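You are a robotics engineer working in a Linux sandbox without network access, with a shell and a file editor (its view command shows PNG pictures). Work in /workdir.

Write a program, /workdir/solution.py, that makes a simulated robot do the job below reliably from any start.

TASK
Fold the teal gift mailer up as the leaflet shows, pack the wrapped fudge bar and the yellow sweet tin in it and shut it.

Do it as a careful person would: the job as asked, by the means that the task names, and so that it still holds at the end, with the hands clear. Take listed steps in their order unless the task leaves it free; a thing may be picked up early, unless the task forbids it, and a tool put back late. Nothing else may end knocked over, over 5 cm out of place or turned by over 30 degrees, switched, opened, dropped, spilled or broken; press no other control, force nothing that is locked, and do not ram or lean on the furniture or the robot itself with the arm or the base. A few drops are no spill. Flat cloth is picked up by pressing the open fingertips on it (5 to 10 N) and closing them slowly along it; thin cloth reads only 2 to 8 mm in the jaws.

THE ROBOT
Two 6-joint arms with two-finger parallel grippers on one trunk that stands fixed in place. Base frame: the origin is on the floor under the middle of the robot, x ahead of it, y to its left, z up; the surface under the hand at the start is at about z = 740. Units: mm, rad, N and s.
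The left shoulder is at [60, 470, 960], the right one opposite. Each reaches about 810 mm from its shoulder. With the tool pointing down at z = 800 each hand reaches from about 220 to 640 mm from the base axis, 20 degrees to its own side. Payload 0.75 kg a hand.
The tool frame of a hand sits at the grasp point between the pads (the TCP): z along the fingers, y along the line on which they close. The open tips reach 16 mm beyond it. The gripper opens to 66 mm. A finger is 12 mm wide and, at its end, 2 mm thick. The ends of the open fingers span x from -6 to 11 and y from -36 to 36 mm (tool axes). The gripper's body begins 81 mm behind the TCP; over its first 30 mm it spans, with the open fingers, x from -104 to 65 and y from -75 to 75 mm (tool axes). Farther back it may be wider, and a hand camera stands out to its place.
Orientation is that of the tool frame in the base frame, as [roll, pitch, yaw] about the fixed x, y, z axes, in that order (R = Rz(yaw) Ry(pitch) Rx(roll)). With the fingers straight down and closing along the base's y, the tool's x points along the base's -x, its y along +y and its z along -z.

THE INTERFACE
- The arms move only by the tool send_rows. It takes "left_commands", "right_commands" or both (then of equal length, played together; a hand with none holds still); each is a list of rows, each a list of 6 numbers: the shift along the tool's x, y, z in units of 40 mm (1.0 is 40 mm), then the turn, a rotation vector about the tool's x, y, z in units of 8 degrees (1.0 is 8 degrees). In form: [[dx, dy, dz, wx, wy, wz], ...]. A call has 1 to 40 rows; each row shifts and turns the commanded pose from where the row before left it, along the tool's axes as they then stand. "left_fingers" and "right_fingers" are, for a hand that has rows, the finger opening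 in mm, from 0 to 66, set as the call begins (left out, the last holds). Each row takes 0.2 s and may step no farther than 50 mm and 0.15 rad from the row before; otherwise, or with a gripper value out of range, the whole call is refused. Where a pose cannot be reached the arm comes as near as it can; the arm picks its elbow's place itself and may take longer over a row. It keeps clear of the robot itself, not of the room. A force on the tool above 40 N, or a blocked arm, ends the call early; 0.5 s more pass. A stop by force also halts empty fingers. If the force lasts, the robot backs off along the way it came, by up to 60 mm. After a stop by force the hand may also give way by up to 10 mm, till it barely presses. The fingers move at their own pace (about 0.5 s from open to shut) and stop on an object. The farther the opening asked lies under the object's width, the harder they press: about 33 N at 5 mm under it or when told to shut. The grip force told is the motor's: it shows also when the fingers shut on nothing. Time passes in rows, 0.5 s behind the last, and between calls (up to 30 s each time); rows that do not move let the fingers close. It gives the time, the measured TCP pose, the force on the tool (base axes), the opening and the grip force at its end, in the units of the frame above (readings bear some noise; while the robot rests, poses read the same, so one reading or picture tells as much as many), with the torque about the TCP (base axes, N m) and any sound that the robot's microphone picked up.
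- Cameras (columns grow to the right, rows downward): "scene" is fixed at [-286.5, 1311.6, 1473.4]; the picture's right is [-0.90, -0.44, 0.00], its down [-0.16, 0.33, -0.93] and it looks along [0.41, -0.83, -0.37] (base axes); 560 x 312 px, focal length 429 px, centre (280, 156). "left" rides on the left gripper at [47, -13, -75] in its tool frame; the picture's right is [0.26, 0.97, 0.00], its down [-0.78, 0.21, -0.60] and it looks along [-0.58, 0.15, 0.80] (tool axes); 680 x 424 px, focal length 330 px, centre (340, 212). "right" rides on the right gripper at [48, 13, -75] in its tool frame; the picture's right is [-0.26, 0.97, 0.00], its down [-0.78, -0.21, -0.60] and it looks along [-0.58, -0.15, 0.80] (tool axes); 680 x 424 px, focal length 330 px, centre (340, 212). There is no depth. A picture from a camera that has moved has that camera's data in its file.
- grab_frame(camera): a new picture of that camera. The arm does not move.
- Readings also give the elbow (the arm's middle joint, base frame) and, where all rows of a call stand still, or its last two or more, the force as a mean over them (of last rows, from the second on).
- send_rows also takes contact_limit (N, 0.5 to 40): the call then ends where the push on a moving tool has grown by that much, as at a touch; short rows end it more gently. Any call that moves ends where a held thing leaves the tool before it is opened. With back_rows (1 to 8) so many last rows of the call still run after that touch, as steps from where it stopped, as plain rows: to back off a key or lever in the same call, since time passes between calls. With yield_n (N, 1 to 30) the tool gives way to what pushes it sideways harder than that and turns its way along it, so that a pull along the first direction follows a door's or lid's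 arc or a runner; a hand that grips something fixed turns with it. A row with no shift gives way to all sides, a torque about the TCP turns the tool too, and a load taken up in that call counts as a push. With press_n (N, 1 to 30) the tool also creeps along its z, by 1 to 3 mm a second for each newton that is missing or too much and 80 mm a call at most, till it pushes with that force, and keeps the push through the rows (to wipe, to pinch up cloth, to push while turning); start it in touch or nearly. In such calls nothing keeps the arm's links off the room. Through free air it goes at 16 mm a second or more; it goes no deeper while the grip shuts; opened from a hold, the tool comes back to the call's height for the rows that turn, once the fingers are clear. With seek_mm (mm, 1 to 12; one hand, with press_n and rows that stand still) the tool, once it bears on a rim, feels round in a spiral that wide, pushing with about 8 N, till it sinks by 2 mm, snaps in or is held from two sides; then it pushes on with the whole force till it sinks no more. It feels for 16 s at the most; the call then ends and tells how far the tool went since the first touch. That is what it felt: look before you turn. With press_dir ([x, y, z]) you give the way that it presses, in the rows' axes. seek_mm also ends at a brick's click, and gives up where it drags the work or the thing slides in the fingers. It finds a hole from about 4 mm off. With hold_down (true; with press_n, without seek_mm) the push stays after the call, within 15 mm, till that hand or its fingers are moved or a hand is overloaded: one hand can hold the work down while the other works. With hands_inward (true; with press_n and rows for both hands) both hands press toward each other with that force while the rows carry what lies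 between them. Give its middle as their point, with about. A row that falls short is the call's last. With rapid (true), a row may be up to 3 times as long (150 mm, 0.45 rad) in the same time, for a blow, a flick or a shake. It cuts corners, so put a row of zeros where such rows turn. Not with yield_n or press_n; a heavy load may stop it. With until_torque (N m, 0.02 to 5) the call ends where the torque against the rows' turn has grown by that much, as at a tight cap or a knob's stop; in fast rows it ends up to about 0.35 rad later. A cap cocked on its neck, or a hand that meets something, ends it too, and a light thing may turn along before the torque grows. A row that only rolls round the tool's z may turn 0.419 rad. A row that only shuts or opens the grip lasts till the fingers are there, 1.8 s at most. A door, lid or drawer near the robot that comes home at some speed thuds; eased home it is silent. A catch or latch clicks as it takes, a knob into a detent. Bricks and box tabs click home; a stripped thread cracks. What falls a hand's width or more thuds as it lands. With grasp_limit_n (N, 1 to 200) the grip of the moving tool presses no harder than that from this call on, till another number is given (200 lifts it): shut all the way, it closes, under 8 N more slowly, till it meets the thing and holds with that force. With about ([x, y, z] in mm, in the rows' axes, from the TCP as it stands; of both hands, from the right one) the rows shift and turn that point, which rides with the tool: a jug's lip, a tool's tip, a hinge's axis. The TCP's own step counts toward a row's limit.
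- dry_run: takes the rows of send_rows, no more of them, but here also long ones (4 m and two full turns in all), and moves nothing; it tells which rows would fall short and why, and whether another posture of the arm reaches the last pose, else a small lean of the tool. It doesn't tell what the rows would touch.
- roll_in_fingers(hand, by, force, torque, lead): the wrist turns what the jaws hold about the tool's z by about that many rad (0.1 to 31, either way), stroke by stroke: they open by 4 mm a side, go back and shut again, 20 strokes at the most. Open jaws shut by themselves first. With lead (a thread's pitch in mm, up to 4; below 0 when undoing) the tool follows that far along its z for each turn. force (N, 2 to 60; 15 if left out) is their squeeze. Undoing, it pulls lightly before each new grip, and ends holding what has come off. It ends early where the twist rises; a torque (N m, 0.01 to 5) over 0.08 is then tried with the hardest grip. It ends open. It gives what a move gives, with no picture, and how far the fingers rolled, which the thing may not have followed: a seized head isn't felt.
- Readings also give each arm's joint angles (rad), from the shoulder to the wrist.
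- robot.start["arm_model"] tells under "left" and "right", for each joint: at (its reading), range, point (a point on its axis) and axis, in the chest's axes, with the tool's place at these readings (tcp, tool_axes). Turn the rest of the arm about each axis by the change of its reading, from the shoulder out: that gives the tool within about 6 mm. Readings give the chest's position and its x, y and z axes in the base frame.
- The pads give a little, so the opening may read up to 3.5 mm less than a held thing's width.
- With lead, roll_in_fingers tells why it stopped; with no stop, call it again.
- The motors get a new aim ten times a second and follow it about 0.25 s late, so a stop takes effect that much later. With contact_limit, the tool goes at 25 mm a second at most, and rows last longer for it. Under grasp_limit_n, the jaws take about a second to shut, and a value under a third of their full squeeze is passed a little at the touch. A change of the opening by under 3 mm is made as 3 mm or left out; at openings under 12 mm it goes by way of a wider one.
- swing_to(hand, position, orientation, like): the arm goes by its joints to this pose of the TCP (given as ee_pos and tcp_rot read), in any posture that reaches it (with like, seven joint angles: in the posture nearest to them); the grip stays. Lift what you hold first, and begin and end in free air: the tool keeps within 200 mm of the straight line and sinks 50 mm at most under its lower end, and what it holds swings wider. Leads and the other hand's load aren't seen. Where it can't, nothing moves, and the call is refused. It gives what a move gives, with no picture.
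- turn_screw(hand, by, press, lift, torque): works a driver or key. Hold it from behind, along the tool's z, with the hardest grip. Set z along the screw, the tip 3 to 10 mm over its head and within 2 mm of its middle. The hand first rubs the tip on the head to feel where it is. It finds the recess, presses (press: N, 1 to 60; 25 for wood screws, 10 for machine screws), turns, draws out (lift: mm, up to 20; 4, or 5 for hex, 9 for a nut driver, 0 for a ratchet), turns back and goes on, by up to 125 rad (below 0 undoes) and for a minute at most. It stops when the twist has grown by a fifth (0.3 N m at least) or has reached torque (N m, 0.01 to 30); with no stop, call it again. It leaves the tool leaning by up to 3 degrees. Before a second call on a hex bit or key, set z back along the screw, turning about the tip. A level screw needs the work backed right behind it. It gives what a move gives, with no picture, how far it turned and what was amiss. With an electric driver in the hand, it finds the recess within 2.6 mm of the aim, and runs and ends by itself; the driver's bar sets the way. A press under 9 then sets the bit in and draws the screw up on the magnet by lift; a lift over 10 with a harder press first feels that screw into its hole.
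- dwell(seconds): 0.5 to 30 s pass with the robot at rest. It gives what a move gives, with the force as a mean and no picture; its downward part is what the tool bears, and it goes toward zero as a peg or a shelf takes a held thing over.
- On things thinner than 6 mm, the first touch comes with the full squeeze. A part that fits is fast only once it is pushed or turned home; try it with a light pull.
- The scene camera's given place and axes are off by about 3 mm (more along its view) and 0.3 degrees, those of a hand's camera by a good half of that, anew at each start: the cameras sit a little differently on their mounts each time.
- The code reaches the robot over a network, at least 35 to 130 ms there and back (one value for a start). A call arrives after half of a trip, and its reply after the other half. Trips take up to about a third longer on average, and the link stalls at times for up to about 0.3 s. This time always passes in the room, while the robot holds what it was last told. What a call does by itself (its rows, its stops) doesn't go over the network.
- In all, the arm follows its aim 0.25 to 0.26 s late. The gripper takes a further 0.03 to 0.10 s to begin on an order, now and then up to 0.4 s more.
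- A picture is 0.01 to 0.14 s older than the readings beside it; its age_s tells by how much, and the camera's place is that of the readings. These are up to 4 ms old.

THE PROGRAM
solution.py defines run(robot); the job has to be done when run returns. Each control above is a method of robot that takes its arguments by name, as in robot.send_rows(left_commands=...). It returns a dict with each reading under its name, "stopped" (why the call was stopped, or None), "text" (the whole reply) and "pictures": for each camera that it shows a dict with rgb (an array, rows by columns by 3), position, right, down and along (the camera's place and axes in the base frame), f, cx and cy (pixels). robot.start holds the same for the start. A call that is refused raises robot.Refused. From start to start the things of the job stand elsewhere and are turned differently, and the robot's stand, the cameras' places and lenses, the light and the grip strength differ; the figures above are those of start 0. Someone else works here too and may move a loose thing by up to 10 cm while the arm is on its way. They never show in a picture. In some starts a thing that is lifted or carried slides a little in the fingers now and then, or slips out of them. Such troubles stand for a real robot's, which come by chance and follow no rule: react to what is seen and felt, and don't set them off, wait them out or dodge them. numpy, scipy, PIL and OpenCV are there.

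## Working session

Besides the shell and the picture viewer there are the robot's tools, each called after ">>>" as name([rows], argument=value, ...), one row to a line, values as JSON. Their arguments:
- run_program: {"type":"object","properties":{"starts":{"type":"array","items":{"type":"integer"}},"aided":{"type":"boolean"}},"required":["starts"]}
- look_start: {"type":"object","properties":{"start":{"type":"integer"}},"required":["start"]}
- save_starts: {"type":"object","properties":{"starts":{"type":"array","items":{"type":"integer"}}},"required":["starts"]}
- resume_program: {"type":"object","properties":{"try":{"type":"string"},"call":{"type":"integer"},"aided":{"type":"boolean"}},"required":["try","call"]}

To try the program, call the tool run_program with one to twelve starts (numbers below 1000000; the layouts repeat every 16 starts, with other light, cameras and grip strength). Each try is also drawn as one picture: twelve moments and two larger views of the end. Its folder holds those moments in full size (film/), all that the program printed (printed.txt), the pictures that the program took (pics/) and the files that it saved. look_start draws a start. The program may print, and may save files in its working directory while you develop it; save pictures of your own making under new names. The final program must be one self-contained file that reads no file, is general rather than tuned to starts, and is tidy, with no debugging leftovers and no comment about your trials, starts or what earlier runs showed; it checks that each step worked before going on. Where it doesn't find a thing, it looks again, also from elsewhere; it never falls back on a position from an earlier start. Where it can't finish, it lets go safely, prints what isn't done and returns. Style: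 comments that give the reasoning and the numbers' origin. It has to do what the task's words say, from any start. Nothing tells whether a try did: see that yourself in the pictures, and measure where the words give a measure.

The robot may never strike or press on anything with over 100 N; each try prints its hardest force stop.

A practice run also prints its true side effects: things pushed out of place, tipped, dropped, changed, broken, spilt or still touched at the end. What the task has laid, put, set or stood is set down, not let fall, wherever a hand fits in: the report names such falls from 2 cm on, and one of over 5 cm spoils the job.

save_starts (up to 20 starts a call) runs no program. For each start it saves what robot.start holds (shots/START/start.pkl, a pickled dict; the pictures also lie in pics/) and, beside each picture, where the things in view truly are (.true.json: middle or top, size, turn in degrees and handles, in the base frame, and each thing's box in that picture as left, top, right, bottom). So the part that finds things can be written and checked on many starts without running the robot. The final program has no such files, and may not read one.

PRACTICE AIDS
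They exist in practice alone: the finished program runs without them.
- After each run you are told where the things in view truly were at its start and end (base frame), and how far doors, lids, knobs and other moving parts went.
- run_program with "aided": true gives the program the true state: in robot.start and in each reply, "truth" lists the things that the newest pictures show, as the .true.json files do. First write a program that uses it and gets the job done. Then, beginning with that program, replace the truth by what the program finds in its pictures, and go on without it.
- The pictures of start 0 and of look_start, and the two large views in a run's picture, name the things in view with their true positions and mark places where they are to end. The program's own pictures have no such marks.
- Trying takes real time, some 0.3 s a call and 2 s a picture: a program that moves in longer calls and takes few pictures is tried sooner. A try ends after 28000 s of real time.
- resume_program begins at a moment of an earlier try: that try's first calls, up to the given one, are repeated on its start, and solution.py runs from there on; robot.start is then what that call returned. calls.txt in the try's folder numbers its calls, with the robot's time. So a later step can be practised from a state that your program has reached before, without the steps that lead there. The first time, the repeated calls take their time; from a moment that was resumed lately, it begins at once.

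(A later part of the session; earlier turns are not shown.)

```bash
cd /workdir && cat exp/w3.py && cat src/h_things.py
```

```text
def fold_wing(rig, hand):
    box = rig.box
    def pose(angle):
        return at_wing(hand, box, 37 * cosd(angle), 37 * sind(angle) + 3)
    travel(rig, {hand: at_wing(hand, box, 68, -22)}, {hand: 66})
    rig.place({hand: at_wing(hand, box, 36, -22)}, 80, within=2)
    keys = (-15, 15, 35, 55, 75, 100, 128)
    for a, b in zip(keys, keys[1:]):
        lag = -hand.error()
        rig.move({hand: [pose(t).moved(lag) for t in steps(a, b)]}, 50)
        note('   nominal', b, (box.pose.inv() @ pose(b).p).round(), 'other', (box.pose.inv() @ rig.other(hand).tip().p).round())
    rig.move({hand: at_wing(hand, box, -25)}, 30, {hand: 0}, rest=4)
    hand.holds = hand.goal()
    drop_lid(rig, [hand])
def experiment(rig, first=0):
    left, right = rig.hands
    fold_wing(rig, left)
    inspect(rig, left, {('wing', 1): 91})
    pose = from_side(left, rig.box, "tuck", 32, 38, 78)
    travel(rig, {left: backed(pose, 95)}, {left: 26})
    rig.place({left: pose}, 100, within=2)
    pinch(rig, left, "tuck flap"); left.holds = left.goal()
    drop_lid(rig, [right])
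    inspect(rig, right)
    mark(rig, 'held')
    fold_wing(rig, right)
    left.holds = None
    rig.move({left: [pose, backed(pose, 95)]}, 80, {left: 26})
    inspect(rig, left, {('wing', -1): 91})


# ---------------------------------------------------------------- the fudge bar and the tin

THICK = 18.0                         # of both
# Width as the jaws read it, and the grip in N; the bar's stays under the 7 N that dents soft food.
THINGS = {"tin": (46, 15), "fudge bar": (36, 4)}


def white_patches(view, mask, floor):
    """Patches of a mask that have a label's size, 57 x 36 mm: contour, pose, and the share of its frame it fills."""
    white = cv2.morphologyEx(ndi.binary_fill_holes(mask).astype("u1"), cv2.MORPH_OPEN, np.ones((5, 5), "u1"))
    for contour in cv2.findContours(white, cv2.RETR_EXTERNAL, cv2.CHAIN_APPROX_NONE)[0]:
        rim = on_plane(rays(cv2.convexHull(contour)[:, 0], view.pic), view.camera, floor + THICK)[:, :2].astype("f4")
        m = cv2.moments(rim)
        if not 1200 < m["m00"] < 2700:
            continue
        x, y = m["m10"] / m["m00"], m["m01"] / m["m00"]
        spread, axes = np.linalg.eigh([[m["mu20"], m["mu11"]], [m["mu11"], m["mu02"]]])
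        if 225 < x < 720 and -300 < y < 365 and 1.4 < np.sqrt(spread[1] / spread[0]) < 1.8:      # on the work top
            yaw = (np.degrees(np.arctan2(axes[1, 1], axes[0, 1])) + 90) % 180 - 90
            yield contour[:, 0], Pose((x, y, floor), rz(yaw)), m["m00"] / np.prod(cv2.minAreaRect(rim)[1])


def find_labels(view, floor):
    """Poses of the things whose white top label is in full view, if they lie at this height."""
    soft = view.soft + 6
    warmth = (soft[..., 0] - soft[..., 2]) / soft.sum(-1)          # the labels are 0.11 under the wood
    table = project(np.mgrid[220:721:5, -300:361:5, TABLE:TABLE + 1].reshape(3, -1).T, view.camera, view.pic)[0]
    table = table[at_pixels(view.clear.astype("u1"), table) > 0]
    if len(table) < 100:
        return {}
    wood = np.median(at_pixels(warmth, table))
    plain = (tealness(view.soft) < 0.12) & (soft.max(-1) > 45) & (view.hidden == 0)
    found, near_hidden = [], cv2.dilate(view.hidden, np.ones((5, 5), "u1"))
    for level in wood + vec(-0.08, -0.055, -0.03, -0.005):         # the hand's shadow warms a label by up to 0.08
        for contour, pose, fill in white_patches(view, plain & (warmth < level), floor):
            inside, ends = (project(pose @ [(x, y, THICK) for x in (-a, a) for y in (-11, 11)], view.camera, view.pic)[0]
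                            for a in (18, 32))
            label, around = (np.median(at_pixels(warmth, uv)) for uv in (inside, ends))
            # the tin's label is an oval (0.79 of its frame) on yellow, the bar's fills its frame and lies on tan
            name, low, high = ("tin", 0.18, 1) if fill < 0.87 else ("fudge bar", 0.07, 0.24)
            if low < around - label < high and not at_pixels(near_hidden, np.vstack([ends, contour]), 1).any():
                found.append((abs(level - label - 0.05), name, pose))
    return {name: pose for _, name, pose in sorted(found, key=lambda f: -f[0])}     # the best-suited level counts


def on_floor(box, thing):
    return (np.abs((box.pose.inv() @ thing.p)[:2]) < (WALL, SIDE)).all()


def spot_things(rig, hand):
    """Take a picture and note where the things in it lie, on the table or in the mailer."""
    view = take_view(rig, hand)
    found = find_labels(view, TABLE)
    found.update({name: pose for name, pose in find_labels(view, TABLE + CARD).items() if on_floor(rig.box, pose)})
    rig.things.update(found)
    return found


def find_thing(rig, name):
    """Look where a thing was last seen, then all over the left of the table and into the mailer."""
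    hand = rig.left
    spots = [rig.things[name].p] if name in rig.things else []
    spots += [vec(x, y, TABLE) for x, y in ((330, 160), (500, 120), (320, 280), (480, 250), (350, 30), (560, 0), (600, 180))]
    travel(rig, {rig.right: parked(rig.right)})
    for yaw in (-30, -90):                     # from a second side, as the lid or a finger may hide it
        for spot in spots + [rig.box.pose.p]:
            pose = overlook(hand, spot, 340, yaw)
            if has_room(rig, hand, pose, 15) and attempt(rig, lambda: travel(rig, {hand: pose}, {hand: 66}, rest=3)):
                if name in spot_things(rig, hand):
                    return rig.things[name]
    raise Failed("the %s was not found" % name)


def check_held(hand, name):
    if abs(hand.opening - THINGS[name][0] + 1) > 4:        # the pads give by up to 3.5 mm
        raise Failed("the %s is not in the fingers" % name)


def pick(rig, name, grips):
    """Take a thing by its long sides with the first fingertip pose (in its frame) that the arm reaches; returns it."""
    hand, thing = rig.left, find_thing(rig, name)
    grip = next((g for g in grips if hand.reaches(thing @ g) and hand.reaches((thing @ g).moved(UP * 50))), None)
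    if grip is None:
        raise Failed("the %s is out of reach" % name)
    # A last look from close by, with the whole label between the fingers: someone may have moved it meanwhile.
    travel(rig, {hand: thing @ grip @ Pose((25, 0, -80), np.eye(3))}, {hand: 66}, rest=3)
    again = spot_things(rig, hand).get(name)
    if again is None or np.linalg.norm(again.p - thing.p) > 20:
        raise Failed("the %s is no longer where it was" % name)
    if again.R[:, 0] @ thing.R[:, 0] < 0:
        again = again @ Pose((0, 0, 0), rz(180))
    rig.place({hand: [backed(again @ grip, 35), again @ grip]}, 60)
    rig.grip({hand: 0}, 14, grasp_limit_n=THINGS[name][1])      # under so light a limit the jaws shut slowly
    check_held(hand, name)
    return grip


def put_aside(rig, name, place):
    """Carry a thing to a place, just high enough to pass over the other one."""
    hand, lift = rig.left, UP * (THICK + 6)
    # Leaning, the hand reaches farther: a lot along the thing, a little across it. The tips stay 5 over the table.
    grip = pick(rig, name, [Pose((0, 0, 5 + abs(along) / 12 + 33 * sind(abs(cross))), rx(cross) @ ry(-along) @ DOWN)
                            for cross in (0, 7, -7, 13, -13) for along in (0, 12, -12, 24, -24, 36, -36, 48, -48)])
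    rig.move({hand: [hand.goal().moved(lift), (place @ grip).moved(lift)]}, 120)
    check_held(hand, name)
    rig.move({hand: place @ grip}, 30, rest=1)
    rig.grip({hand: 66}, 3, grasp_limit_n=200)
    rig.move({hand: hand.goal().moved(UP * 50)}, 100)
    rig.things[name] = place
    if np.linalg.norm(find_thing(rig, name).p - place.p) > 15:
        raise Failed("the %s is not at its place" % name)


def clear_table(rig):
    """The blank needs the middle of the table, so both things go to its near left corner, a finger's room apart."""
    names, places = list(THINGS), [flat(298, y, 0) for y in (328, 258)]
    for _ in range(10):
        for name in names:
            if name not in rig.things:
                find_thing(rig, name)
        name = min(names, key=lambda n: places[0].gap(rig.things[n])[0])       # so that the place is sure to be free
        if attempt(rig, lambda: put_aside(rig, name, places[0])):
            names.remove(name)
            places.pop(0)
        if not names:
            return
    raise Failed("the table could not be cleared")
```

```bash
cd /workdir && cat src/a_base.py src/b_motion.py
```

```text
"""Fold the teal gift mailer, pack the sweet tin and the fudge bar in it, and shut it.

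The arms are soft and read some degrees off, so they are first calibrated on the flat blank, whose
outline is known. From then on the mailer is kept as a model of hinged panels. Each step plans its
moves on that model, fits the model to new pictures, and is done again if a panel is not where the
leaflet wants it. Units are mm, N and degrees; joint angles are in rad.
"""
import re
from contextlib import suppress

import cv2
import numpy as np
from scipy import ndimage as ndi
from scipy.linalg import block_diag
from scipy.optimize import least_squares
from scipy.spatial.transform import Rotation

TABLE = 740.0                        # height of the work top, from the task sheet
UP = np.array([0.0, 0.0, 1.0])
DOWN = np.diag([-1.0, 1.0, -1.0])    # fingers straight down, closing along the base's y
TIP = np.array([3.3, 0.0, 16.0])     # middle of the two fingertip edges in the tool frame
JOINTS = [0, 1, 3, 4, 5, 6]          # the third of the seven readings is a dummy


class Failed(Exception):
    """A step that could not be brought to its end."""


def vec(*a):
    return np.array(a, float)


def unit(v):
    return np.asarray(v, float) / np.linalg.norm(v)


def rot(w):
    """Rotation matrix of a rotation vector."""
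    t = np.sqrt(w[0] * w[0] + w[1] * w[1] + w[2] * w[2])
    if t < 1e-12:
        return np.eye(3)
    x, y, z = w[0] / t, w[1] / t, w[2] / t
    k = np.array([[0, -z, y], [z, 0, -x], [-y, x, 0]])
    return np.eye(3) + np.sin(t) * k + (1 - np.cos(t)) * k @ k


def rotvec(m):
    return Rotation.from_matrix(m).as_rotvec()


def rx(deg):
    return rot((np.radians(deg), 0, 0))


def ry(deg):
    return rot((0, np.radians(deg), 0))


def rz(deg):
    return rot((0, 0, np.radians(deg)))


def sind(deg):
    return np.sin(np.radians(deg))


def cosd(deg):
    return np.cos(np.radians(deg))


def steps(first, last):
    """Angles from first to last, at most 5 degrees apart."""
    return np.linspace(first, last, int(np.ceil(abs(last - first) / 5)) + 1)


class Pose:
    """A rigid frame: origin p and axes R (columns)."""

    def __init__(self, p, R):
        self.p, self.R = np.array(p, float), np.array(R, float)

    def __matmul__(self, other):
        if isinstance(other, Pose):
            return Pose(self.R @ other.p + self.p, self.R @ other.R)
        return np.asarray(other, float) @ self.R.T + self.p

    def inv(self):
        return Pose(-self.R.T @ self.p, self.R.T)

    def moved(self, d):
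        return Pose(self.p + d, self.R)

    def about(self, pivot, turn):
        """This pose, turned about the origin of a pivot frame by a rotation given in that frame."""
        return Pose(pivot.p, pivot.R @ turn) @ pivot.inv() @ self

    def toward(self, other, u):
        return Pose(self.p + (other.p - self.p) * u, self.R @ rot(rotvec(self.R.T @ other.R) * u))

    def gap(self, other):
        """Distance in mm and angle in rad to another pose."""
        return np.linalg.norm(other.p - self.p), np.linalg.norm(rotvec(self.R.T @ other.R))

    def yaw(self):
        return np.degrees(np.arctan2(self.R[1, 0], self.R[0, 0]))


def flat(x, y, yaw):
    """A frame that lies on the work top."""
    return Pose((x, y, TABLE), rz(yaw))


def backed(pose, distance):
    """A tool pose drawn back along its fingers."""
    return pose.moved(-pose.R[:, 2] * distance)


class Chain:
    """Kinematics of one arm, from robot.start["arm_model"]."""

    def __init__(self, start, name):
        m = start["arm_model"][name]
        chest = Pose(start["chest position"], np.array(start["chest axes"]).T)
        self.at = np.array(m["at"])[JOINTS]
        self.range = np.array(m["range"])[JOINTS]
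        self.point = chest @ np.array(m["point"])[JOINTS]
        self.axis = np.array([unit(chest.R @ a) for a in np.array(m["axis"])[JOINTS]])
        axes = Rotation.from_matrix(np.array(m["tool_axes"]).T).as_matrix()
        self.tool = chest @ Pose(m["tcp"], axes)

    def links(self, q):
        """Tool pose, and a point on and the direction of each joint's axis."""
        R, t, points, axes = np.eye(3), np.zeros(3), [], []
        for point, axis, turn in zip(self.point, self.axis, q - self.at):
            points.append(R @ point + t)
            axes.append(R @ axis)
            step = rot(axis * turn)
            t = R @ (point - step @ point) + t
            R = R @ step
        return Pose(t, R) @ self.tool, np.array(points), np.array(axes)

    def fk(self, q):
        return self.links(q)[0]

    def ik(self, goal, q):
        """Joint angles nearest to q for a tool pose, and the error left (mm; a radian counts as 200)."""
        q = np.array(q, float)
        for _ in range(40):
            tool, points, axes = self.links(q)
            err = np.r_[goal.p - tool.p, 200 * rotvec(goal.R @ tool.R.T)]
            if np.linalg.norm(err) < 0.05:
                break
            jac = np.vstack([np.cross(axes, tool.p - points).T, 200 * axes.T])
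            step = np.linalg.solve(jac.T @ jac + 25 * np.eye(6), jac.T @ err)
            q = np.clip(q + step * min(1, 0.3 / np.abs(step).max()), *self.range.T)
        return q, np.linalg.norm(err)

    def gravity(self, q):
        """Rough gravity torque at each joint (N m); link masses typical of such an arm."""
        tool, pts, axes = self.links(q)
        mass = vec(0.8, 0.35, 0.4, 0.2, 0.7)
        middle = np.vstack([(pts[1:5] + pts[2:6]) / 2, tool @ (-8, 0, -95)])
        out = np.zeros(6)
        for j in range(1, 6):
            lever = (mass[j - 1:, None] * (middle[j - 1:] - pts[j])).sum(0) / 1000
            out[j] = np.cross(lever, -9.81 * UP) @ axes[j]
        return out


# ---------------------------------------------------------------- moving the arms

STIFFNESS = vec(90, 265, 240, 40, 95, 20)     # N m/rad of each joint: reported torque over its lag


class Hand:
    """One arm: its calibration, its commanded pose and its soft joints.

    All poses outside this class are true poses of the fingertips' middle (TIP).
    """

    def __init__(self, start, name):
        self.name, self.side = name, 1 if name == "left" else -1
        self.chain = Chain(start, name)
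        self.zero = np.zeros(6)              # true joint angle minus its reading
        self.shift = np.zeros(3)             # error of the arm's foot
        # the joints' range less a margin, and off the stretched elbow and the straight wrist
        low, high = self.chain.range.T
        self.easy = np.maximum(low + 0.1, vec(-9, -9, 0.6, -9, 0.35, -9)), high - 0.1
        self.q = self.chain.at.copy()
        self.read(start)
        self.command = self.reading
        pic = start["pictures"][name]
        self.lens = dict(f=pic["f"], cx=pic["cx"], cy=pic["cy"], size=pic["rgb"].shape[:2])
        self.mount0 = self.reading.inv() @ camera_pose(pic)
        self.mount = self.mount0             # camera in the tool frame
        # A joint rests short of its command by sag + friction, both growing with its
        # load (rad, and rad per N m): typical lags in free air, refined in learn().
        self.sag, self.sag_load = np.zeros(6), vec(0, -2.3, -3.0, -8.0, -4.0, 0) / 1000
        self.friction = vec(5.0, 3.0, 2.0, 3.0, 2.0, 5.0) / 1000
        self.friction_load = vec(0, 1.2, 1.4, 0, 0, 0) / 1000
        self.way = np.zeros(6)               # the side of its friction each joint stands on
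        self.aim = self.q.copy()             # the joint readings last aimed at
        self.sent = []                       # command and aim after each row of the last call
        self.holds = None                    # its unloaded pose while it grips the mailer

    def read(self, reply):
        n = self.name
        axes = Rotation.from_euler("xyz", reply[n + "_tcp_rot"]).as_matrix()
        self.reading = Pose(reply[n + "_ee_pos"], axes)
        self.q = self.chain.ik(self.reading, np.array(reply[n + "_joint angles"])[JOINTS])[0]
        self.opening, self.grip_force = reply[n + "_opening"], reply[n + "_grip_force"]
        self.force = np.array(reply[n + "_ft_force"])

    def tool(self, q=None):
        return self.chain.fk((self.q if q is None else q) + self.zero).moved(self.shift)

    def tip(self, q=None):
        tool = self.tool(q)
        return Pose(tool @ TIP, tool.R)

    def goal(self):
        return self.tip(self.aim)

    def camera(self, q=None):
        return self.tool(q) @ self.mount

    def joints_for(self, tip, near):
        q, err = self.chain.ik(Pose(tip @ -TIP - self.shift, tip.R), near + self.zero)
        return q - self.zero, err

    def solve(self, tip):
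        """Joint readings for a pose, in the usual posture: elbow up, wrist bent downward."""
        wrist = tip @ (0, 0, -216) - self.chain.point[1]       # the arm model's wrist lies 200 behind the TCP
        waist = -self.side * np.arctan2(wrist[1], wrist[0])
        seed = vec(waist, 0.4, 1.2, 0, 1.5, 0)
        start = self.chain.fk(seed)
        roll = (start.R.T @ tip.R)[:2, 0]
        seed[5] = np.arctan2(roll[1], roll[0]) * np.sign(start.R[:, 2] @ self.chain.links(seed)[2][5])
        q, err = self.joints_for(tip, seed)
        if abs(q[5]) > 2.8:                  # at the end of the roll: the other way round
            q, err = min((q, err), self.joints_for(tip, q * (1, 1, 1, 1, 1, -1)), key=lambda found: found[1])
        return q, err

    def reaches(self, tip):
        q, err = self.solve(tip)
        return err < 0.5 and (self.easy[0] < q).all() and (q < self.easy[1]).all()

    def loaded(self, tip, force, point=None):
        """Where to send the fingertips so that, held up at tip, they push with this force (at a point)."""
        q = self.joints_for(tip, self.aim)[0]
        _, points, axes = self.chain.links(q + self.zero)
        levers = ((tip.p if point is None else point) - self.shift - points) / 1000
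        return self.tip(q + np.cross(axes, levers) @ force / STIFFNESS)

    def lag(self, q):
        """How far each joint's command has to lead it: for its sag, and either way for its friction."""
        load = self.chain.gravity(q)
        return self.sag + self.sag_load * load, self.friction + self.friction_load * np.abs(load)

    def joint_path(self, path):
        qs = [self.aim]
        for pose in path:
            q, err = self.joints_for(pose, qs[-1])
            if err > 3:
                raise Failed("the %s hand cannot reach %s" % (self.name, np.round(pose.p)))
            qs.append(q)
        return qs[1:]

    def rows(self, qs):
        """Rows that take the arm through a list of joint readings, leading each joint by its lag."""
        rows, self.sent = [], []
        for q in qs:
            # the lead changes sides over 2 mrad of travel, so that a resting joint is not shaken
            self.way = np.clip(self.way + (q - self.aim) / 0.001, -1, 1)
            sag, friction = self.lag(q)
            step = self.command.inv() @ self.chain.fk(q + sag + self.way * friction)
            turn = rotvec(step.R)
            # a row may step 50 mm and 0.15 rad, in units of 40 mm and 8 degrees
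            scale = min(1, 48 / max(np.linalg.norm(step.p), 1e-6), 0.145 / max(np.linalg.norm(turn), 1e-6))
            rows.append([float(v) for v in np.r_[step.p / 40, turn / np.radians(8)] * scale])
            self.command, self.aim = self.command @ Pose(step.p * scale, rot(turn * scale)), q
            self.sent.append((self.command, q))
        return rows

    def learn(self):
        """After a move through free air, the part of a joint's lag that friction cannot explain is sag."""
        if np.abs(self.aim - self.q).max() < 0.15 and np.linalg.norm(self.force) < 18:     # friction reads up to 15 N
            friction = self.lag(self.q)[1]
            lead = self.way * friction + np.clip(self.aim - self.q, -0.02, 0.02)
            self.way = np.clip(lead / friction, -1, 1)
            self.sag += 0.7 * (lead - self.way * friction)

    def error(self):
        return self.tip().p - self.goal().p


def camera_pose(pic):
    axes = np.array([pic["right"], pic["down"], pic["along"]]).T
    return Pose(pic["position"], Rotation.from_matrix(axes).as_matrix())


def efforts(hand, keys):
    """Running length of a list of key poses, in mm; a radian of the tool or of a joint counts as 250."""
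    q, out = hand.aim, [0.0]
    for a, b in zip(keys, keys[1:]):
        new = hand.joints_for(b, q)[0]
        shift, turn = a.gap(b)
        out.append(out[-1] + max(shift, 250 * turn, 250 * np.abs(new - q).max(), 1e-3))
        q = new
    return np.array(out)


def sample(keys, effort, count):
    """count poses along a list of key poses, evenly spaced in effort, without the first."""
    out = []
    for e in np.linspace(0, effort[-1], count + 1)[1:]:
        i = min(np.searchsorted(effort, e), len(keys) - 1)
        out.append(keys[i - 1].toward(keys[i], (e - effort[i - 1]) / (effort[i] - effort[i - 1])))
    return out


class Rig:
    """Both arms and the cameras."""

    def __init__(self, robot):
        self.robot = robot
        self.left, self.right = Hand(robot.start, "left"), Hand(robot.start, "right")
        self.hands = (self.left, self.right)
        self.clicks = 0                      # heard so far
        self.box = None                      # the mailer, as last seen or folded
        self.things = {}                     # where the fudge bar and the tin were last seen

    def other(self, hand):
        return self.left if hand is self.right else self.right

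    def take(self, reply):
        self.clicks += reply["text"].count("click")
        for hand in self.hands:
            hand.read(reply)
        return reply

    def move(self, paths, speed=150, fingers=None, free=False, rest=0, **options):
        """Take hands along their key poses ({hand: [pose, ...]}), together, at speed mm/s.

        With free, the hands touch nothing, so what they lag by is learned as sag. rest adds so many still rows.
        """
        keys = {h: [h.goal()] + ([p] if isinstance(p, Pose) else list(p)) for h, p in paths.items()}
        effort = {h: efforts(h, ks) for h, ks in keys.items()}
        count = int(np.ceil(max(e[-1] for e in effort.values()) / (0.2 * speed)))      # a row takes 0.2 s
        poses = {h: sample(ks, effort[h], count) + [ks[-1]] * rest for h, ks in keys.items()}
        todo, slips = count + rest, 0
        while todo > 0:
            joints = {h: h.joint_path(p[-todo:][:40]) for h, p in poses.items()}      # 40 rows fit in a call
            args = {h.name + "_commands": h.rows(qs) for h, qs in joints.items()}
            args.update({h.name + "_fingers": float(w) for h, w in (fingers or {}).items()})
            reply = self.take(self.robot.send_rows(**args, **options))
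            stop, short = reply["stopped"], re.search(r"(\w+) hand out of reach.*?row (\d+)", reply["text"])
            if short and not stop:
                # That row was the call's last, and the hand's command is where it got to.
                for hand in poses:
                    hand.command, hand.aim = hand.sent[int(short[2]) - 1]
                    if hand.name == short[1]:
                        hand.command, hand.aim = hand.chain.fk(hand.q + hand.lag(hand.q)[0]), hand.q.copy()
                raise Failed("the %s hand fell short" % short[1])
            if not stop:
                todo -= 40
                continue
            # After any stop the robot takes the measured poses of both hands as their commands.
            for hand in self.hands:
                poses.setdefault(hand, [hand.goal()] * todo)
                hand.command, hand.aim, hand.way = hand.reading, hand.q.copy(), np.zeros(6)
            # Card that slides out of half-shut jaws is no reason to halt; callers check what they carry.
            slips += 1
            if "left the tool" not in stop or slips > 3:
                raise Failed("the move was stopped by a force")
            todo = max(todo - int(re.search(r"\d+", stop).group()) + 1, 1)
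        for hand in paths if free else ():
            hand.learn()

    def place(self, paths, speed=150, fingers=None, within=1.2):
        """Move through free air and end within so many mm of the goal."""
        sag = {h: h.sag.copy() for h in paths}
        self.move(paths, speed, fingers, free=True, rest=1)
        for _ in range(3):
            off = {h: np.linalg.norm(h.error()) for h in paths if np.linalg.norm(h.error()) > within}
            if not off:
                break
            goals = {h: h.goal() for h in off}
            for hand in off:
                hand.aim = hand.q.copy()
            self.move(goals, 40, free=True)
            # a hand that gets no nearer is not sagging: it is held up by something
            if any(np.linalg.norm(h.error()) > max(7, 0.7 * off[h]) for h in off):
                for hand in paths:
                    hand.sag = sag[hand]
                raise Failed("a hand was held up on its way")

    def grip(self, fingers, rows, **options):
        self.move({h: h.goal() for h in fingers}, fingers=fingers, rest=rows - 1, **options)

    def dwell(self, seconds):
        self.take(self.robot.dwell(seconds=seconds))

    def look(self, hand):
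        """A picture from a hand's camera, with the joint readings it was taken at."""
        pic = dict(self.robot.grab_frame(camera=hand.name)["pictures"][hand.name])
        reading = camera_pose(pic) @ hand.mount0.inv()
        pic.update(hand.lens, hand=hand, q=hand.chain.ik(reading, hand.q)[0], opening=hand.opening)
        return pic
```

```bash
cd /workdir && cat src/k_work.py
```

```text
# ---------------------------------------------------------------- front and back wall
# A wall's crease springs back by about 63 degrees from the farthest it was bent, so each panel is
# bent that much too far. The hand gives way by about 1.5 mm for each newton: loaded() allows for it.

def leaning(azimuth, tilt, roll=0):
    """Tool axes of a hand that leans by tilt toward an azimuth.

    With roll 0 the fingers are abreast and the camera is below; with roll +-90 one lies over the other.
    """
    return rz(azimuth - 180) @ ry(-tilt) @ DOWN @ rz(roll)


def stacked(azimuth, tilt, camera=180):
    """One finger over the other, with the camera toward an azimuth. Also the lower finger's sign."""
    roll = 90 if sind(camera - azimuth) * (leaning(0, 0, 90)[1, 0]) > 0 else -90
    return leaning(azimuth, tilt, roll), int(np.sign(leaning(0, 0, roll)[0, 1]))


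def finger_at(point, R, sign, opening):
    """The pose that puts the tip of one finger (sign: its side along the tool's y) at a point."""
    return Pose(np.asarray(point, float) - R[:, 1] * sign * opening / 2, R)


def press(rig, poses, force):
    """Come straight down on the card at {hand: pose} with shut fingers, and bear on it."""
    rig.place({h: p.moved(UP * 8) for h, p in poses.items()}, 100, fingers={h: 0 for h in poses}, within=2)
    rig.move({h: [p, h.loaded(p, -UP * force)] for h, p in poses.items()}, 25)


def let_go(rig, hands, rise):
    """Take the load off first, so that the card isn't dragged."""
    rig.move({h: [h.tip(), h.tip().moved(UP * 10), h.tip().moved(UP * rise)] for h in hands}, 60)


def slide(rig, goal, spots, lean=25):
    """Drag the flat blank toward a goal with fingertips pressed on it at {hand: (x, y)}."""
    def on(hand, pose):
        return Pose(pose @ (*spots[hand], CARD), leaning(hand.side * 110, lean))

    def pulling(hand, a, b):                  # the table's friction is nearly as much as the 5 N pressed with
        return hand.loaded(on(hand, b), 4.5 * unit(on(hand, b).p - on(hand, a).p) - 5 * UP)

    start = rig.box.pose
    travel(rig, {h: on(h, start).moved(UP * 60) if h in spots else parked(h) for h in rig.hands}, {h: 0 for h in spots})
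    press(rig, {h: on(h, start) for h in spots}, 5)
    way = [start.toward(goal, u) for u in np.linspace(0, 1, 20)]
    rig.move({h: [pulling(h, a, b) for a, b in zip(way, way[1:])] for h in spots}, 80)
    let_go(rig, list(spots), 60)
    rig.box = Mailer(goal, rig.box.angles)


def curl(rig, hand, name, length, angle):
    """Bend a flat panel up: one finger stands behind its crease, the other squeezes its edge, and the hand rocks.

    The crease takes about 6 N at the edge. Friction gives that from a squeeze of 15 N, and the standing
    finger needs 22 N of weight not to slide under that squeeze.
    """
    squeeze, weight = 15, 22
    out = rig.box.pose.R @ PANELS[name][2]
    azimuth, span = np.degrees(np.arctan2(out[1], out[0])), length + 7
    edge = rig.box.folded({name: 0}).on(name, length - 2)
    foot = edge - out * span + UP * CARD
    R, outer = stacked(azimuth, 4.5)          # a lean that sets the outer finger lower by the card's thickness
    start = finger_at(edge + out * 7, R, outer, span)

    def rocked(tilt, force):
        return hand.loaded(finger_at(foot, stacked(azimuth, tilt)[0], -outer, span), -UP * force, foot)

    travel(rig, {rig.other(hand): parked(rig.other(hand)), hand: start.moved(UP * 60)}, {hand: span})
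    rig.place({hand: start.moved(UP * 6)}, 80)
    # The outer finger comes down on the table and nudges the blank, so it is sure to lie against the edge.
    nudge = [hand.loaded(start.moved(-out * d), -UP * 5) for d in (0, 11)]
    rig.move({hand: nudge + [hand.loaded(finger_at(edge, stacked(azimuth, 2.5)[0], outer, span), -UP * weight)]}, 25)
    rig.move({hand: rocked(2, weight)}, fingers={hand: span - 12}, rest=3, grasp_limit_n=squeeze)
    rig.move({hand: [rocked(a, weight) for a in steps(2, -angle)[1:]]}, 60, rest=3)
    rig.move({hand: rocked(-angle, 9)})        # opening drives the lower finger down, so most of the load goes first
    rig.move({hand: rocked(-angle, 0)}, fingers={hand: 66}, rest=2, grasp_limit_n=200)
    let_go(rig, [hand], 50)


def on_face(box, name, key, azimuth, opening=0, camera=180):
    """The lower fingertip on a panel's outer face, for a key: its angle, radius, place along, and the hand's tilt."""
    angle, radius, along, tilt = key
    R, lower = stacked(azimuth, tilt, camera)
    return finger_at(box.folded({name: angle}).on(name, radius, along, 0 if opening else 1), R, lower, opening)


def sweep(box, name, keys, *hold):
    """Poses of on_face() through a list of keys, 5 degrees apart."""
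    return [on_face(box, name, key, *hold) for a, b in zip(keys, keys[1:])
            for key in np.linspace(a, b, int(abs(b[0] - a[0]) / 5) + 2)[1:]]


def felt_angle(hand, box, name, opening, sign):
    """The angle of a panel whose outer face touches this fingertip."""
    _, crease, out, _ = PANELS[name]
    tip = hand.tip() @ (0, sign * opening / 2, 0)
    d = box.folded({name: 0}).frame(name).inv() @ tip - crease
    return np.degrees(np.arctan2(d[2], d @ out) + (CARD / 2 + (0 if opening else 1)) / np.hypot(d[2], d @ out))


def dragged(box, holder, hold):
    """The mailer, moved as far as the fingertips that press on it have given way since hold."""
    return Mailer(box.pose.moved((holder.tip().p - hold.p) * (1, 1, 0)), box.angles)


def raise_back(rig):
    """Slip a finger under the bent tuck flap and swing back wall and lid up as one board.

    With the jaws wide open and tilted by 60 degrees, the lower finger lies flattest while the
    gripper's body still clears the table.
    """
    (left, right), box = rig.hands, rig.box
    hold = Pose(box.pose @ (15, 0, CARD), stacked(-88, 38)[0])
    R, lower = stacked(88, 60)
    start, *under = (finger_at(box.pose @ p, R, lower, 66) for p in ((280, 10, 4.5), (266, 10, 4.5), (240, 10, 10)))
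    travel(rig, {right: hold.moved(UP * 60), left: start.moved(UP * 50)}, {left: 66, right: 0})
    press(rig, {right: hold}, 16)
    rig.place({left: start}, 80)
    rig.move({left: under}, 40)
    # the radius is that of the tuck flap's middle; the lid comes near the holding hand at 112 degrees
    keys = [(3, 186, 10, 60), (15, 188, 10, 60), (30, 190, 10, 58), (50, 192, 10, 55), (75, 194, 10, 50),
            (100, 195, 10, 45), (112, 195, 10, 45)]
    rig.move({left: sweep(box, "back", keys, 88, 66)}, 60)
    rig.dwell(10)                             # a crease sets while it is held
    rig.move({left: sweep(box, "back", keys[:-4:-1] + [(45, 200, 10, 55), (40, 240, 10, 55)], 88, 66)}, 100)
    let_go(rig, [right], 30)


def crease_back(rig):
    """Fold the half-raised back wall right over the floor, so that it springs back to upright.

    The finger pushes just above the lid's crease (radius 72), which then hardly bends.
    """
    (left, right), box = rig.hands, rig.box
    hold = Pose(box.pose @ (-50, -80, CARD), leaning(box.pose.yaw() - 146, 43, 105))      # beside the lid's way
    keys = [(35, 200, -40, 70), (40, 140, -50, 70), (60, 125, -55, 70), (80, 80, -55, 65), (100, 72, -40, 55),
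            (138, 72, -35, 45)]
    travel(rig, {right: hold.moved(UP * 50), left: on_face(box, "back", keys[0], 88)}, {left: 0, right: 0})
    press(rig, {right: hold}, 20)
    hold = right.tip()
    rig.move({left: sweep(box, "back", keys, 88)}, 70)
    pin = left.goal()
    for force in (7, 11, 15):
        if felt_angle(left, dragged(box, right, hold), "back", 0, stacked(88, 45)[1]) > 137:
            break
        rig.move({left: left.loaded(pin, -UP * force)}, 40, rest=1)
    # From here on the folding finger pins the mailer by itself, and the lid needs the holder's room.
    box = dragged(box, right, hold)
    rig.box = box.folded({"back": 138})
    let_go(rig, [right], 10)
    travel(rig, {right: parked(right)})
    rig.move({left: left.loaded(on_face(box, "back", (156, 72, -35, 45), 88), -UP * 21)}, 40, rest=2)
    rig.dwell(2)
    rig.move({left: sweep(box, "back", [(145, 72, -35, 45), (90, 72, -40, 55), (25, 110, -50, 55)], 88)}, 80)
    let_go(rig, [left], 60)


def raise_front(rig):
    """Slip a finger under the bent front wall, beside its thumb notch, and fold it over to 146 degrees."""
    (left, right), box = rig.hands, rig.box
    hold = Pose(box.pose @ (18, 75, CARD), leaning(box.pose.yaw() + 90, 40, 90))
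    R, lower = stacked(-85, 60)
    start, *under = (finger_at(box.pose @ p, R, lower, 66) for p in ((-122, 45, 4.5), (-108, 45, 4.5), (-98, 45, 8)))
    travel(rig, {left: hold.moved(UP * 70), right: start.moved(UP * 50)}, {left: 0, right: 66})
    press(rig, {left: hold}, 20)
    hold = left.tip()
    rig.place({right: start}, 80)
    rig.move({right: under}, 40)
    keys = [(10, 45, 45, 60), (30, 47, 45, 60), (60, 48, 45, 60), (90, 48, 45, 55), (135, 48, 45, 50)]
    rig.move({right: sweep(box, "front", keys, -85, 66)}, 50)
    key = keys[-1]
    for _ in range(4):                        # the arm gives way, so the wall is pushed on till it is felt to be there
        short = 146 - felt_angle(right, dragged(box, left, hold), "front", 66, lower)
        if short < 1.5 or key[0] >= 170:
            break
        last, key = key, (min(key[0] + short + 2, 170), *key[1:])
        rig.move({right: sweep(box, "front", [last, key], -85, 66)}, 40, rest=1)
    rig.dwell(2)
    rig.move({right: sweep(box, "front", [key, (90, 50, 45, 50), (50, 70, 45, 50)], -85, 66)}, 80)
    let_go(rig, [left, right], 70)


# ---------------------------------------------------------------- ears and side walls
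# One hand holds the mailer by its front wall while the other works on its own side.

def front_grip(hand, box, lean=32):
    """The pose that pinches the standing front wall from above, halfway down and clear of the notch."""
    # On the flat blank the fingers would lie level, pointing at the crease.
    R = box.frame("front").R @ ry(-90) @ rz(90 * hand.side) @ DOWN @ ry(lean)
    return Pose(box.on("front", HEIGHT - 30, hand.side * 38, -CARD / 2), R)


def grips_card(hand):
    """One or two layers of card read 1.8 to 5.5 mm."""
    return 0.9 < hand.opening < 7


def pinch(rig, hand, what):
    rig.grip({hand: 0}, 4)
    if not grips_card(hand):
        raise Failed("the %s is not in the fingers" % what)


def grips_front(hand, box):
    """Whether the hand still has the front wall, about where it took it."""
    return grips_card(hand) and front_grip(hand, box).gap(hand.tip())[0] < 22


def take_front(rig, hand):
    # Leaning to its own side leaves the other hand room; on a mailer turned far that would point at the robot.
    grip = front_grip(hand, rig.box.folded({"front": 88}), 32 if abs(rig.box.pose.yaw()) < 30 else 12)
    travel(rig, {hand: backed(grip, 60)}, {hand: 34})
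    rig.place({hand: grip}, 80)
    pinch(rig, hand, "front wall")
    hand.holds = grip


def drop_front(rig, hand):
    rig.move({hand: hand.holds}, 30)
    rig.grip({hand: 30}, 3)
    hand.holds = None
    rig.move({hand: backed(hand.goal(), 60)}, 100, free=True)


def carry_box(rig, hand, goal):
    """Slide the held mailer over the table, with a little of its weight taken off."""
    start, grip = rig.box.pose, rig.box.pose.inv() @ hand.holds
    rig.move({hand: [start.toward(goal, u).moved(UP * 2) @ grip for u in np.linspace(0, 1, 12)] + [goal @ grip]},
             100, rest=1)
    hand.holds, rig.box.pose = goal @ grip, goal


def fold_ear(rig, hand, wall):
    """Push an ear round to 158 degrees with shut fingers, from behind it: it may lean outward by 35."""
    box, back = rig.box, 1 if wall == "back" else -1
    # At these angles of the ear: the fingertip's radius and height, the hand's tilt and azimuth. The tip goes
    # lower as the ear turns in, to stay on it. At the back, the hand has to start flat enough to pass under the wing.
    angles = (-42, 0, 90, 150)
    course = ((50, 38, 37, 37), (29, 26, 17, 14), (58, 58, 52, 50) if back > 0 else (50, 50, 52, 50),
              (92, 95, 100, 90 + 18 * back))

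    def pose(angle):
        radius, height, tilt, azimuth = (np.interp(angle, angles, values) for values in course)
        return on_face(box, (wall + " ear", hand.side), (angle, radius, back * (WALL + height), tilt),
                       box.pose.yaw() + hand.side * azimuth, 0, 0)

    start = pose(-42)
    travel(rig, {hand: backed(start, 35)}, {hand: 0})
    rig.place({hand: start}, 80)
    rig.move({hand: [pose(a) for a in steps(-42, 158)]}, 50)
    rig.move({hand: [pose(a) for a in steps(158, 60)] + [pose(60).moved(-start.R[:, 2] * 50)]}, 80)


def stand_back(rig, hand):
    """Bring back wall and lid upright with the pad of an open finger, reaching down behind the wing.

    A back wall that leans out by 10 degrees lifts its ears into the way of the side walls' tops.
    """
    box = rig.box

    def pose(angle):
        R = leaning(box.pose.yaw() + hand.side * 90, 52)       # steep enough to clear a half-raised side wall
        return finger_at(box.folded({"back": angle}).on("lid", 78, hand.side * 64), R, hand.side, 66)

    first = box.angles["back"] - 14
    travel(rig, {hand: backed(pose(first), 85)}, {hand: 66})
    rig.move({hand: [pose(a) for a in steps(first, 97)]}, 70, rest=1)
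    rig.move({hand: [pose(70), backed(pose(70), 85)]}, 90)
    rig.box = box.folded({"back": 85})


def raise_side(rig, hand):
    """Swing a side's three panels up as one board, with a finger under them."""
    box, holder, side = rig.box, rig.other(hand), hand.side
    grip, azimuth = holder.holds, box.pose.yaw() + side * 90
    R, lower = stacked(azimuth, 60, 0)
    start, *under = (finger_at(box.pose @ (0, side * y, z), R, lower, 66) for y, z in ((232, 5), (210, 5), (190, 9)))
    travel(rig, {hand: start.moved(UP * 40)}, {hand: 66})
    rig.place({hand: start}, 60)
    # Tipped by 5 degrees over its far edge, the mailer lifts this side's end by 26 mm.
    far_edge = Pose(box.pose @ (0, -side * SIDE, 0), box.pose.R)
    rig.move({holder: grip.about(far_edge, rx(side * 5)).moved(UP)}, 40)
    rig.move({hand: under}, 40)
    rig.move({holder: [grip, holder.loaded(grip, -UP * 14)]}, 30)
    keys = [(5, 102, 0, 60), (30, 104, 0, 60), (60, 106, 0, 60), (115, 106, 0, 60)]      # the ears stop it about here
    rig.move({hand: sweep(box, ("outer", side), keys, azimuth, 66, 0)}, 60)
    rig.move({hand: sweep(box, ("outer", side), [keys[-1], (60, 112, 0, 60), (45, 160, 0, 60)], azimuth, 66, 0)}, 80)


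def over_side(hand, box, y, z, tilt, opening):
    """Fingers astride a side wall, the inner one at (y, z), leaning 7 degrees off the lid."""
    R, outer = stacked(box.pose.yaw() + hand.side * 90, tilt, 0)
    return finger_at(box.pose @ (-2, hand.side * y, z), R @ ry(7), -outer, opening)


def roll_side(rig, hand):
    """Draw the raised side in over the ears, and close the jaws on it so that its inner wall hangs down."""
    box, holder = rig.box, rig.other(hand)
    rig.move({holder: holder.loaded(holder.holds, -UP * 14)}, 30)
    # The inner finger follows the inner wall's outer face: (y, z, tilt), from the side's cross-section.
    if box.angles["top", hand.side] + box.angles["inner", hand.side] < 60:
        opening, keys = 55, [(190, 80, 15), (140, 96, 19), (100, 104, 24), (70, 100, 26), (48, 84, 28), (42, 68, 28)]
    else:                                     # rolled before and sprung out, it leans lower
        opening, keys = 45, [(105, 100, 25), (102, 63, 25), (51, 63, 25)]
    travel(rig, {hand: over_side(hand, box, *keys[0], opening)}, {hand: opening})
    rig.move({hand: [over_side(hand, box, *key, opening) for key in keys[1:]]}, 70)
    for y, z, tilt, opening in (42, 46, 15, 50), (50, 30, 0, 40), (61, 32, 0, 29), (71, 36, 0, 19):
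        rig.move({hand: over_side(hand, box, y, z, tilt, opening)}, 50, {hand: opening})


def lock_side(rig, hand):
    """Pinch the doubled wall and rock it till its tabs click into the floor's slots."""
    box, heard = rig.box, rig.clicks

    def tilted(pose, tilt, height):
        return pose.about(Pose(box.pose @ (0, hand.side * 90, height), box.pose.R), rx(hand.side * tilt))

    for _ in range(8):
        rig.move({hand: over_side(hand, box, 80, 38, 0, 10)}, 50, {hand: 16}, rest=1)
        rig.grip({hand: 0}, 3)
        grip = hand.tip()
        if hand.opening > 10:                 # wider than the wall and an ear: the tabs drag on the floor
            rig.move({hand: tilted(grip, -14, 38).moved(UP * 3)}, 40, rest=2)
            rig.move({hand: grip}, 40, rest=1)
        rig.move({hand: hand.loaded(tilted(grip, 18, 62), -UP * 14)}, 40, rest=2)
        rig.move({hand: tilted(grip, 18, 62)}, 30)
        if rig.clicks > heard:
            break
    rig.move({hand: [over_side(hand, box, 70, z, 0, 30) for z in (45, 85)]}, 80, {hand: 30})


def press_top(rig, hand):
    """Push the wall's narrow top down, so that the tabs are home."""
    top = Pose(rig.box.pose @ (-2, hand.side * 82.5, 66), rig.box.pose.R @ ry(-20) @ rz(hand.side * 90) @ DOWN)
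    travel(rig, {hand: top.moved(UP * 30)}, {hand: 0})
    press(rig, {hand: top}, 20)
    let_go(rig, [hand], 40)
```

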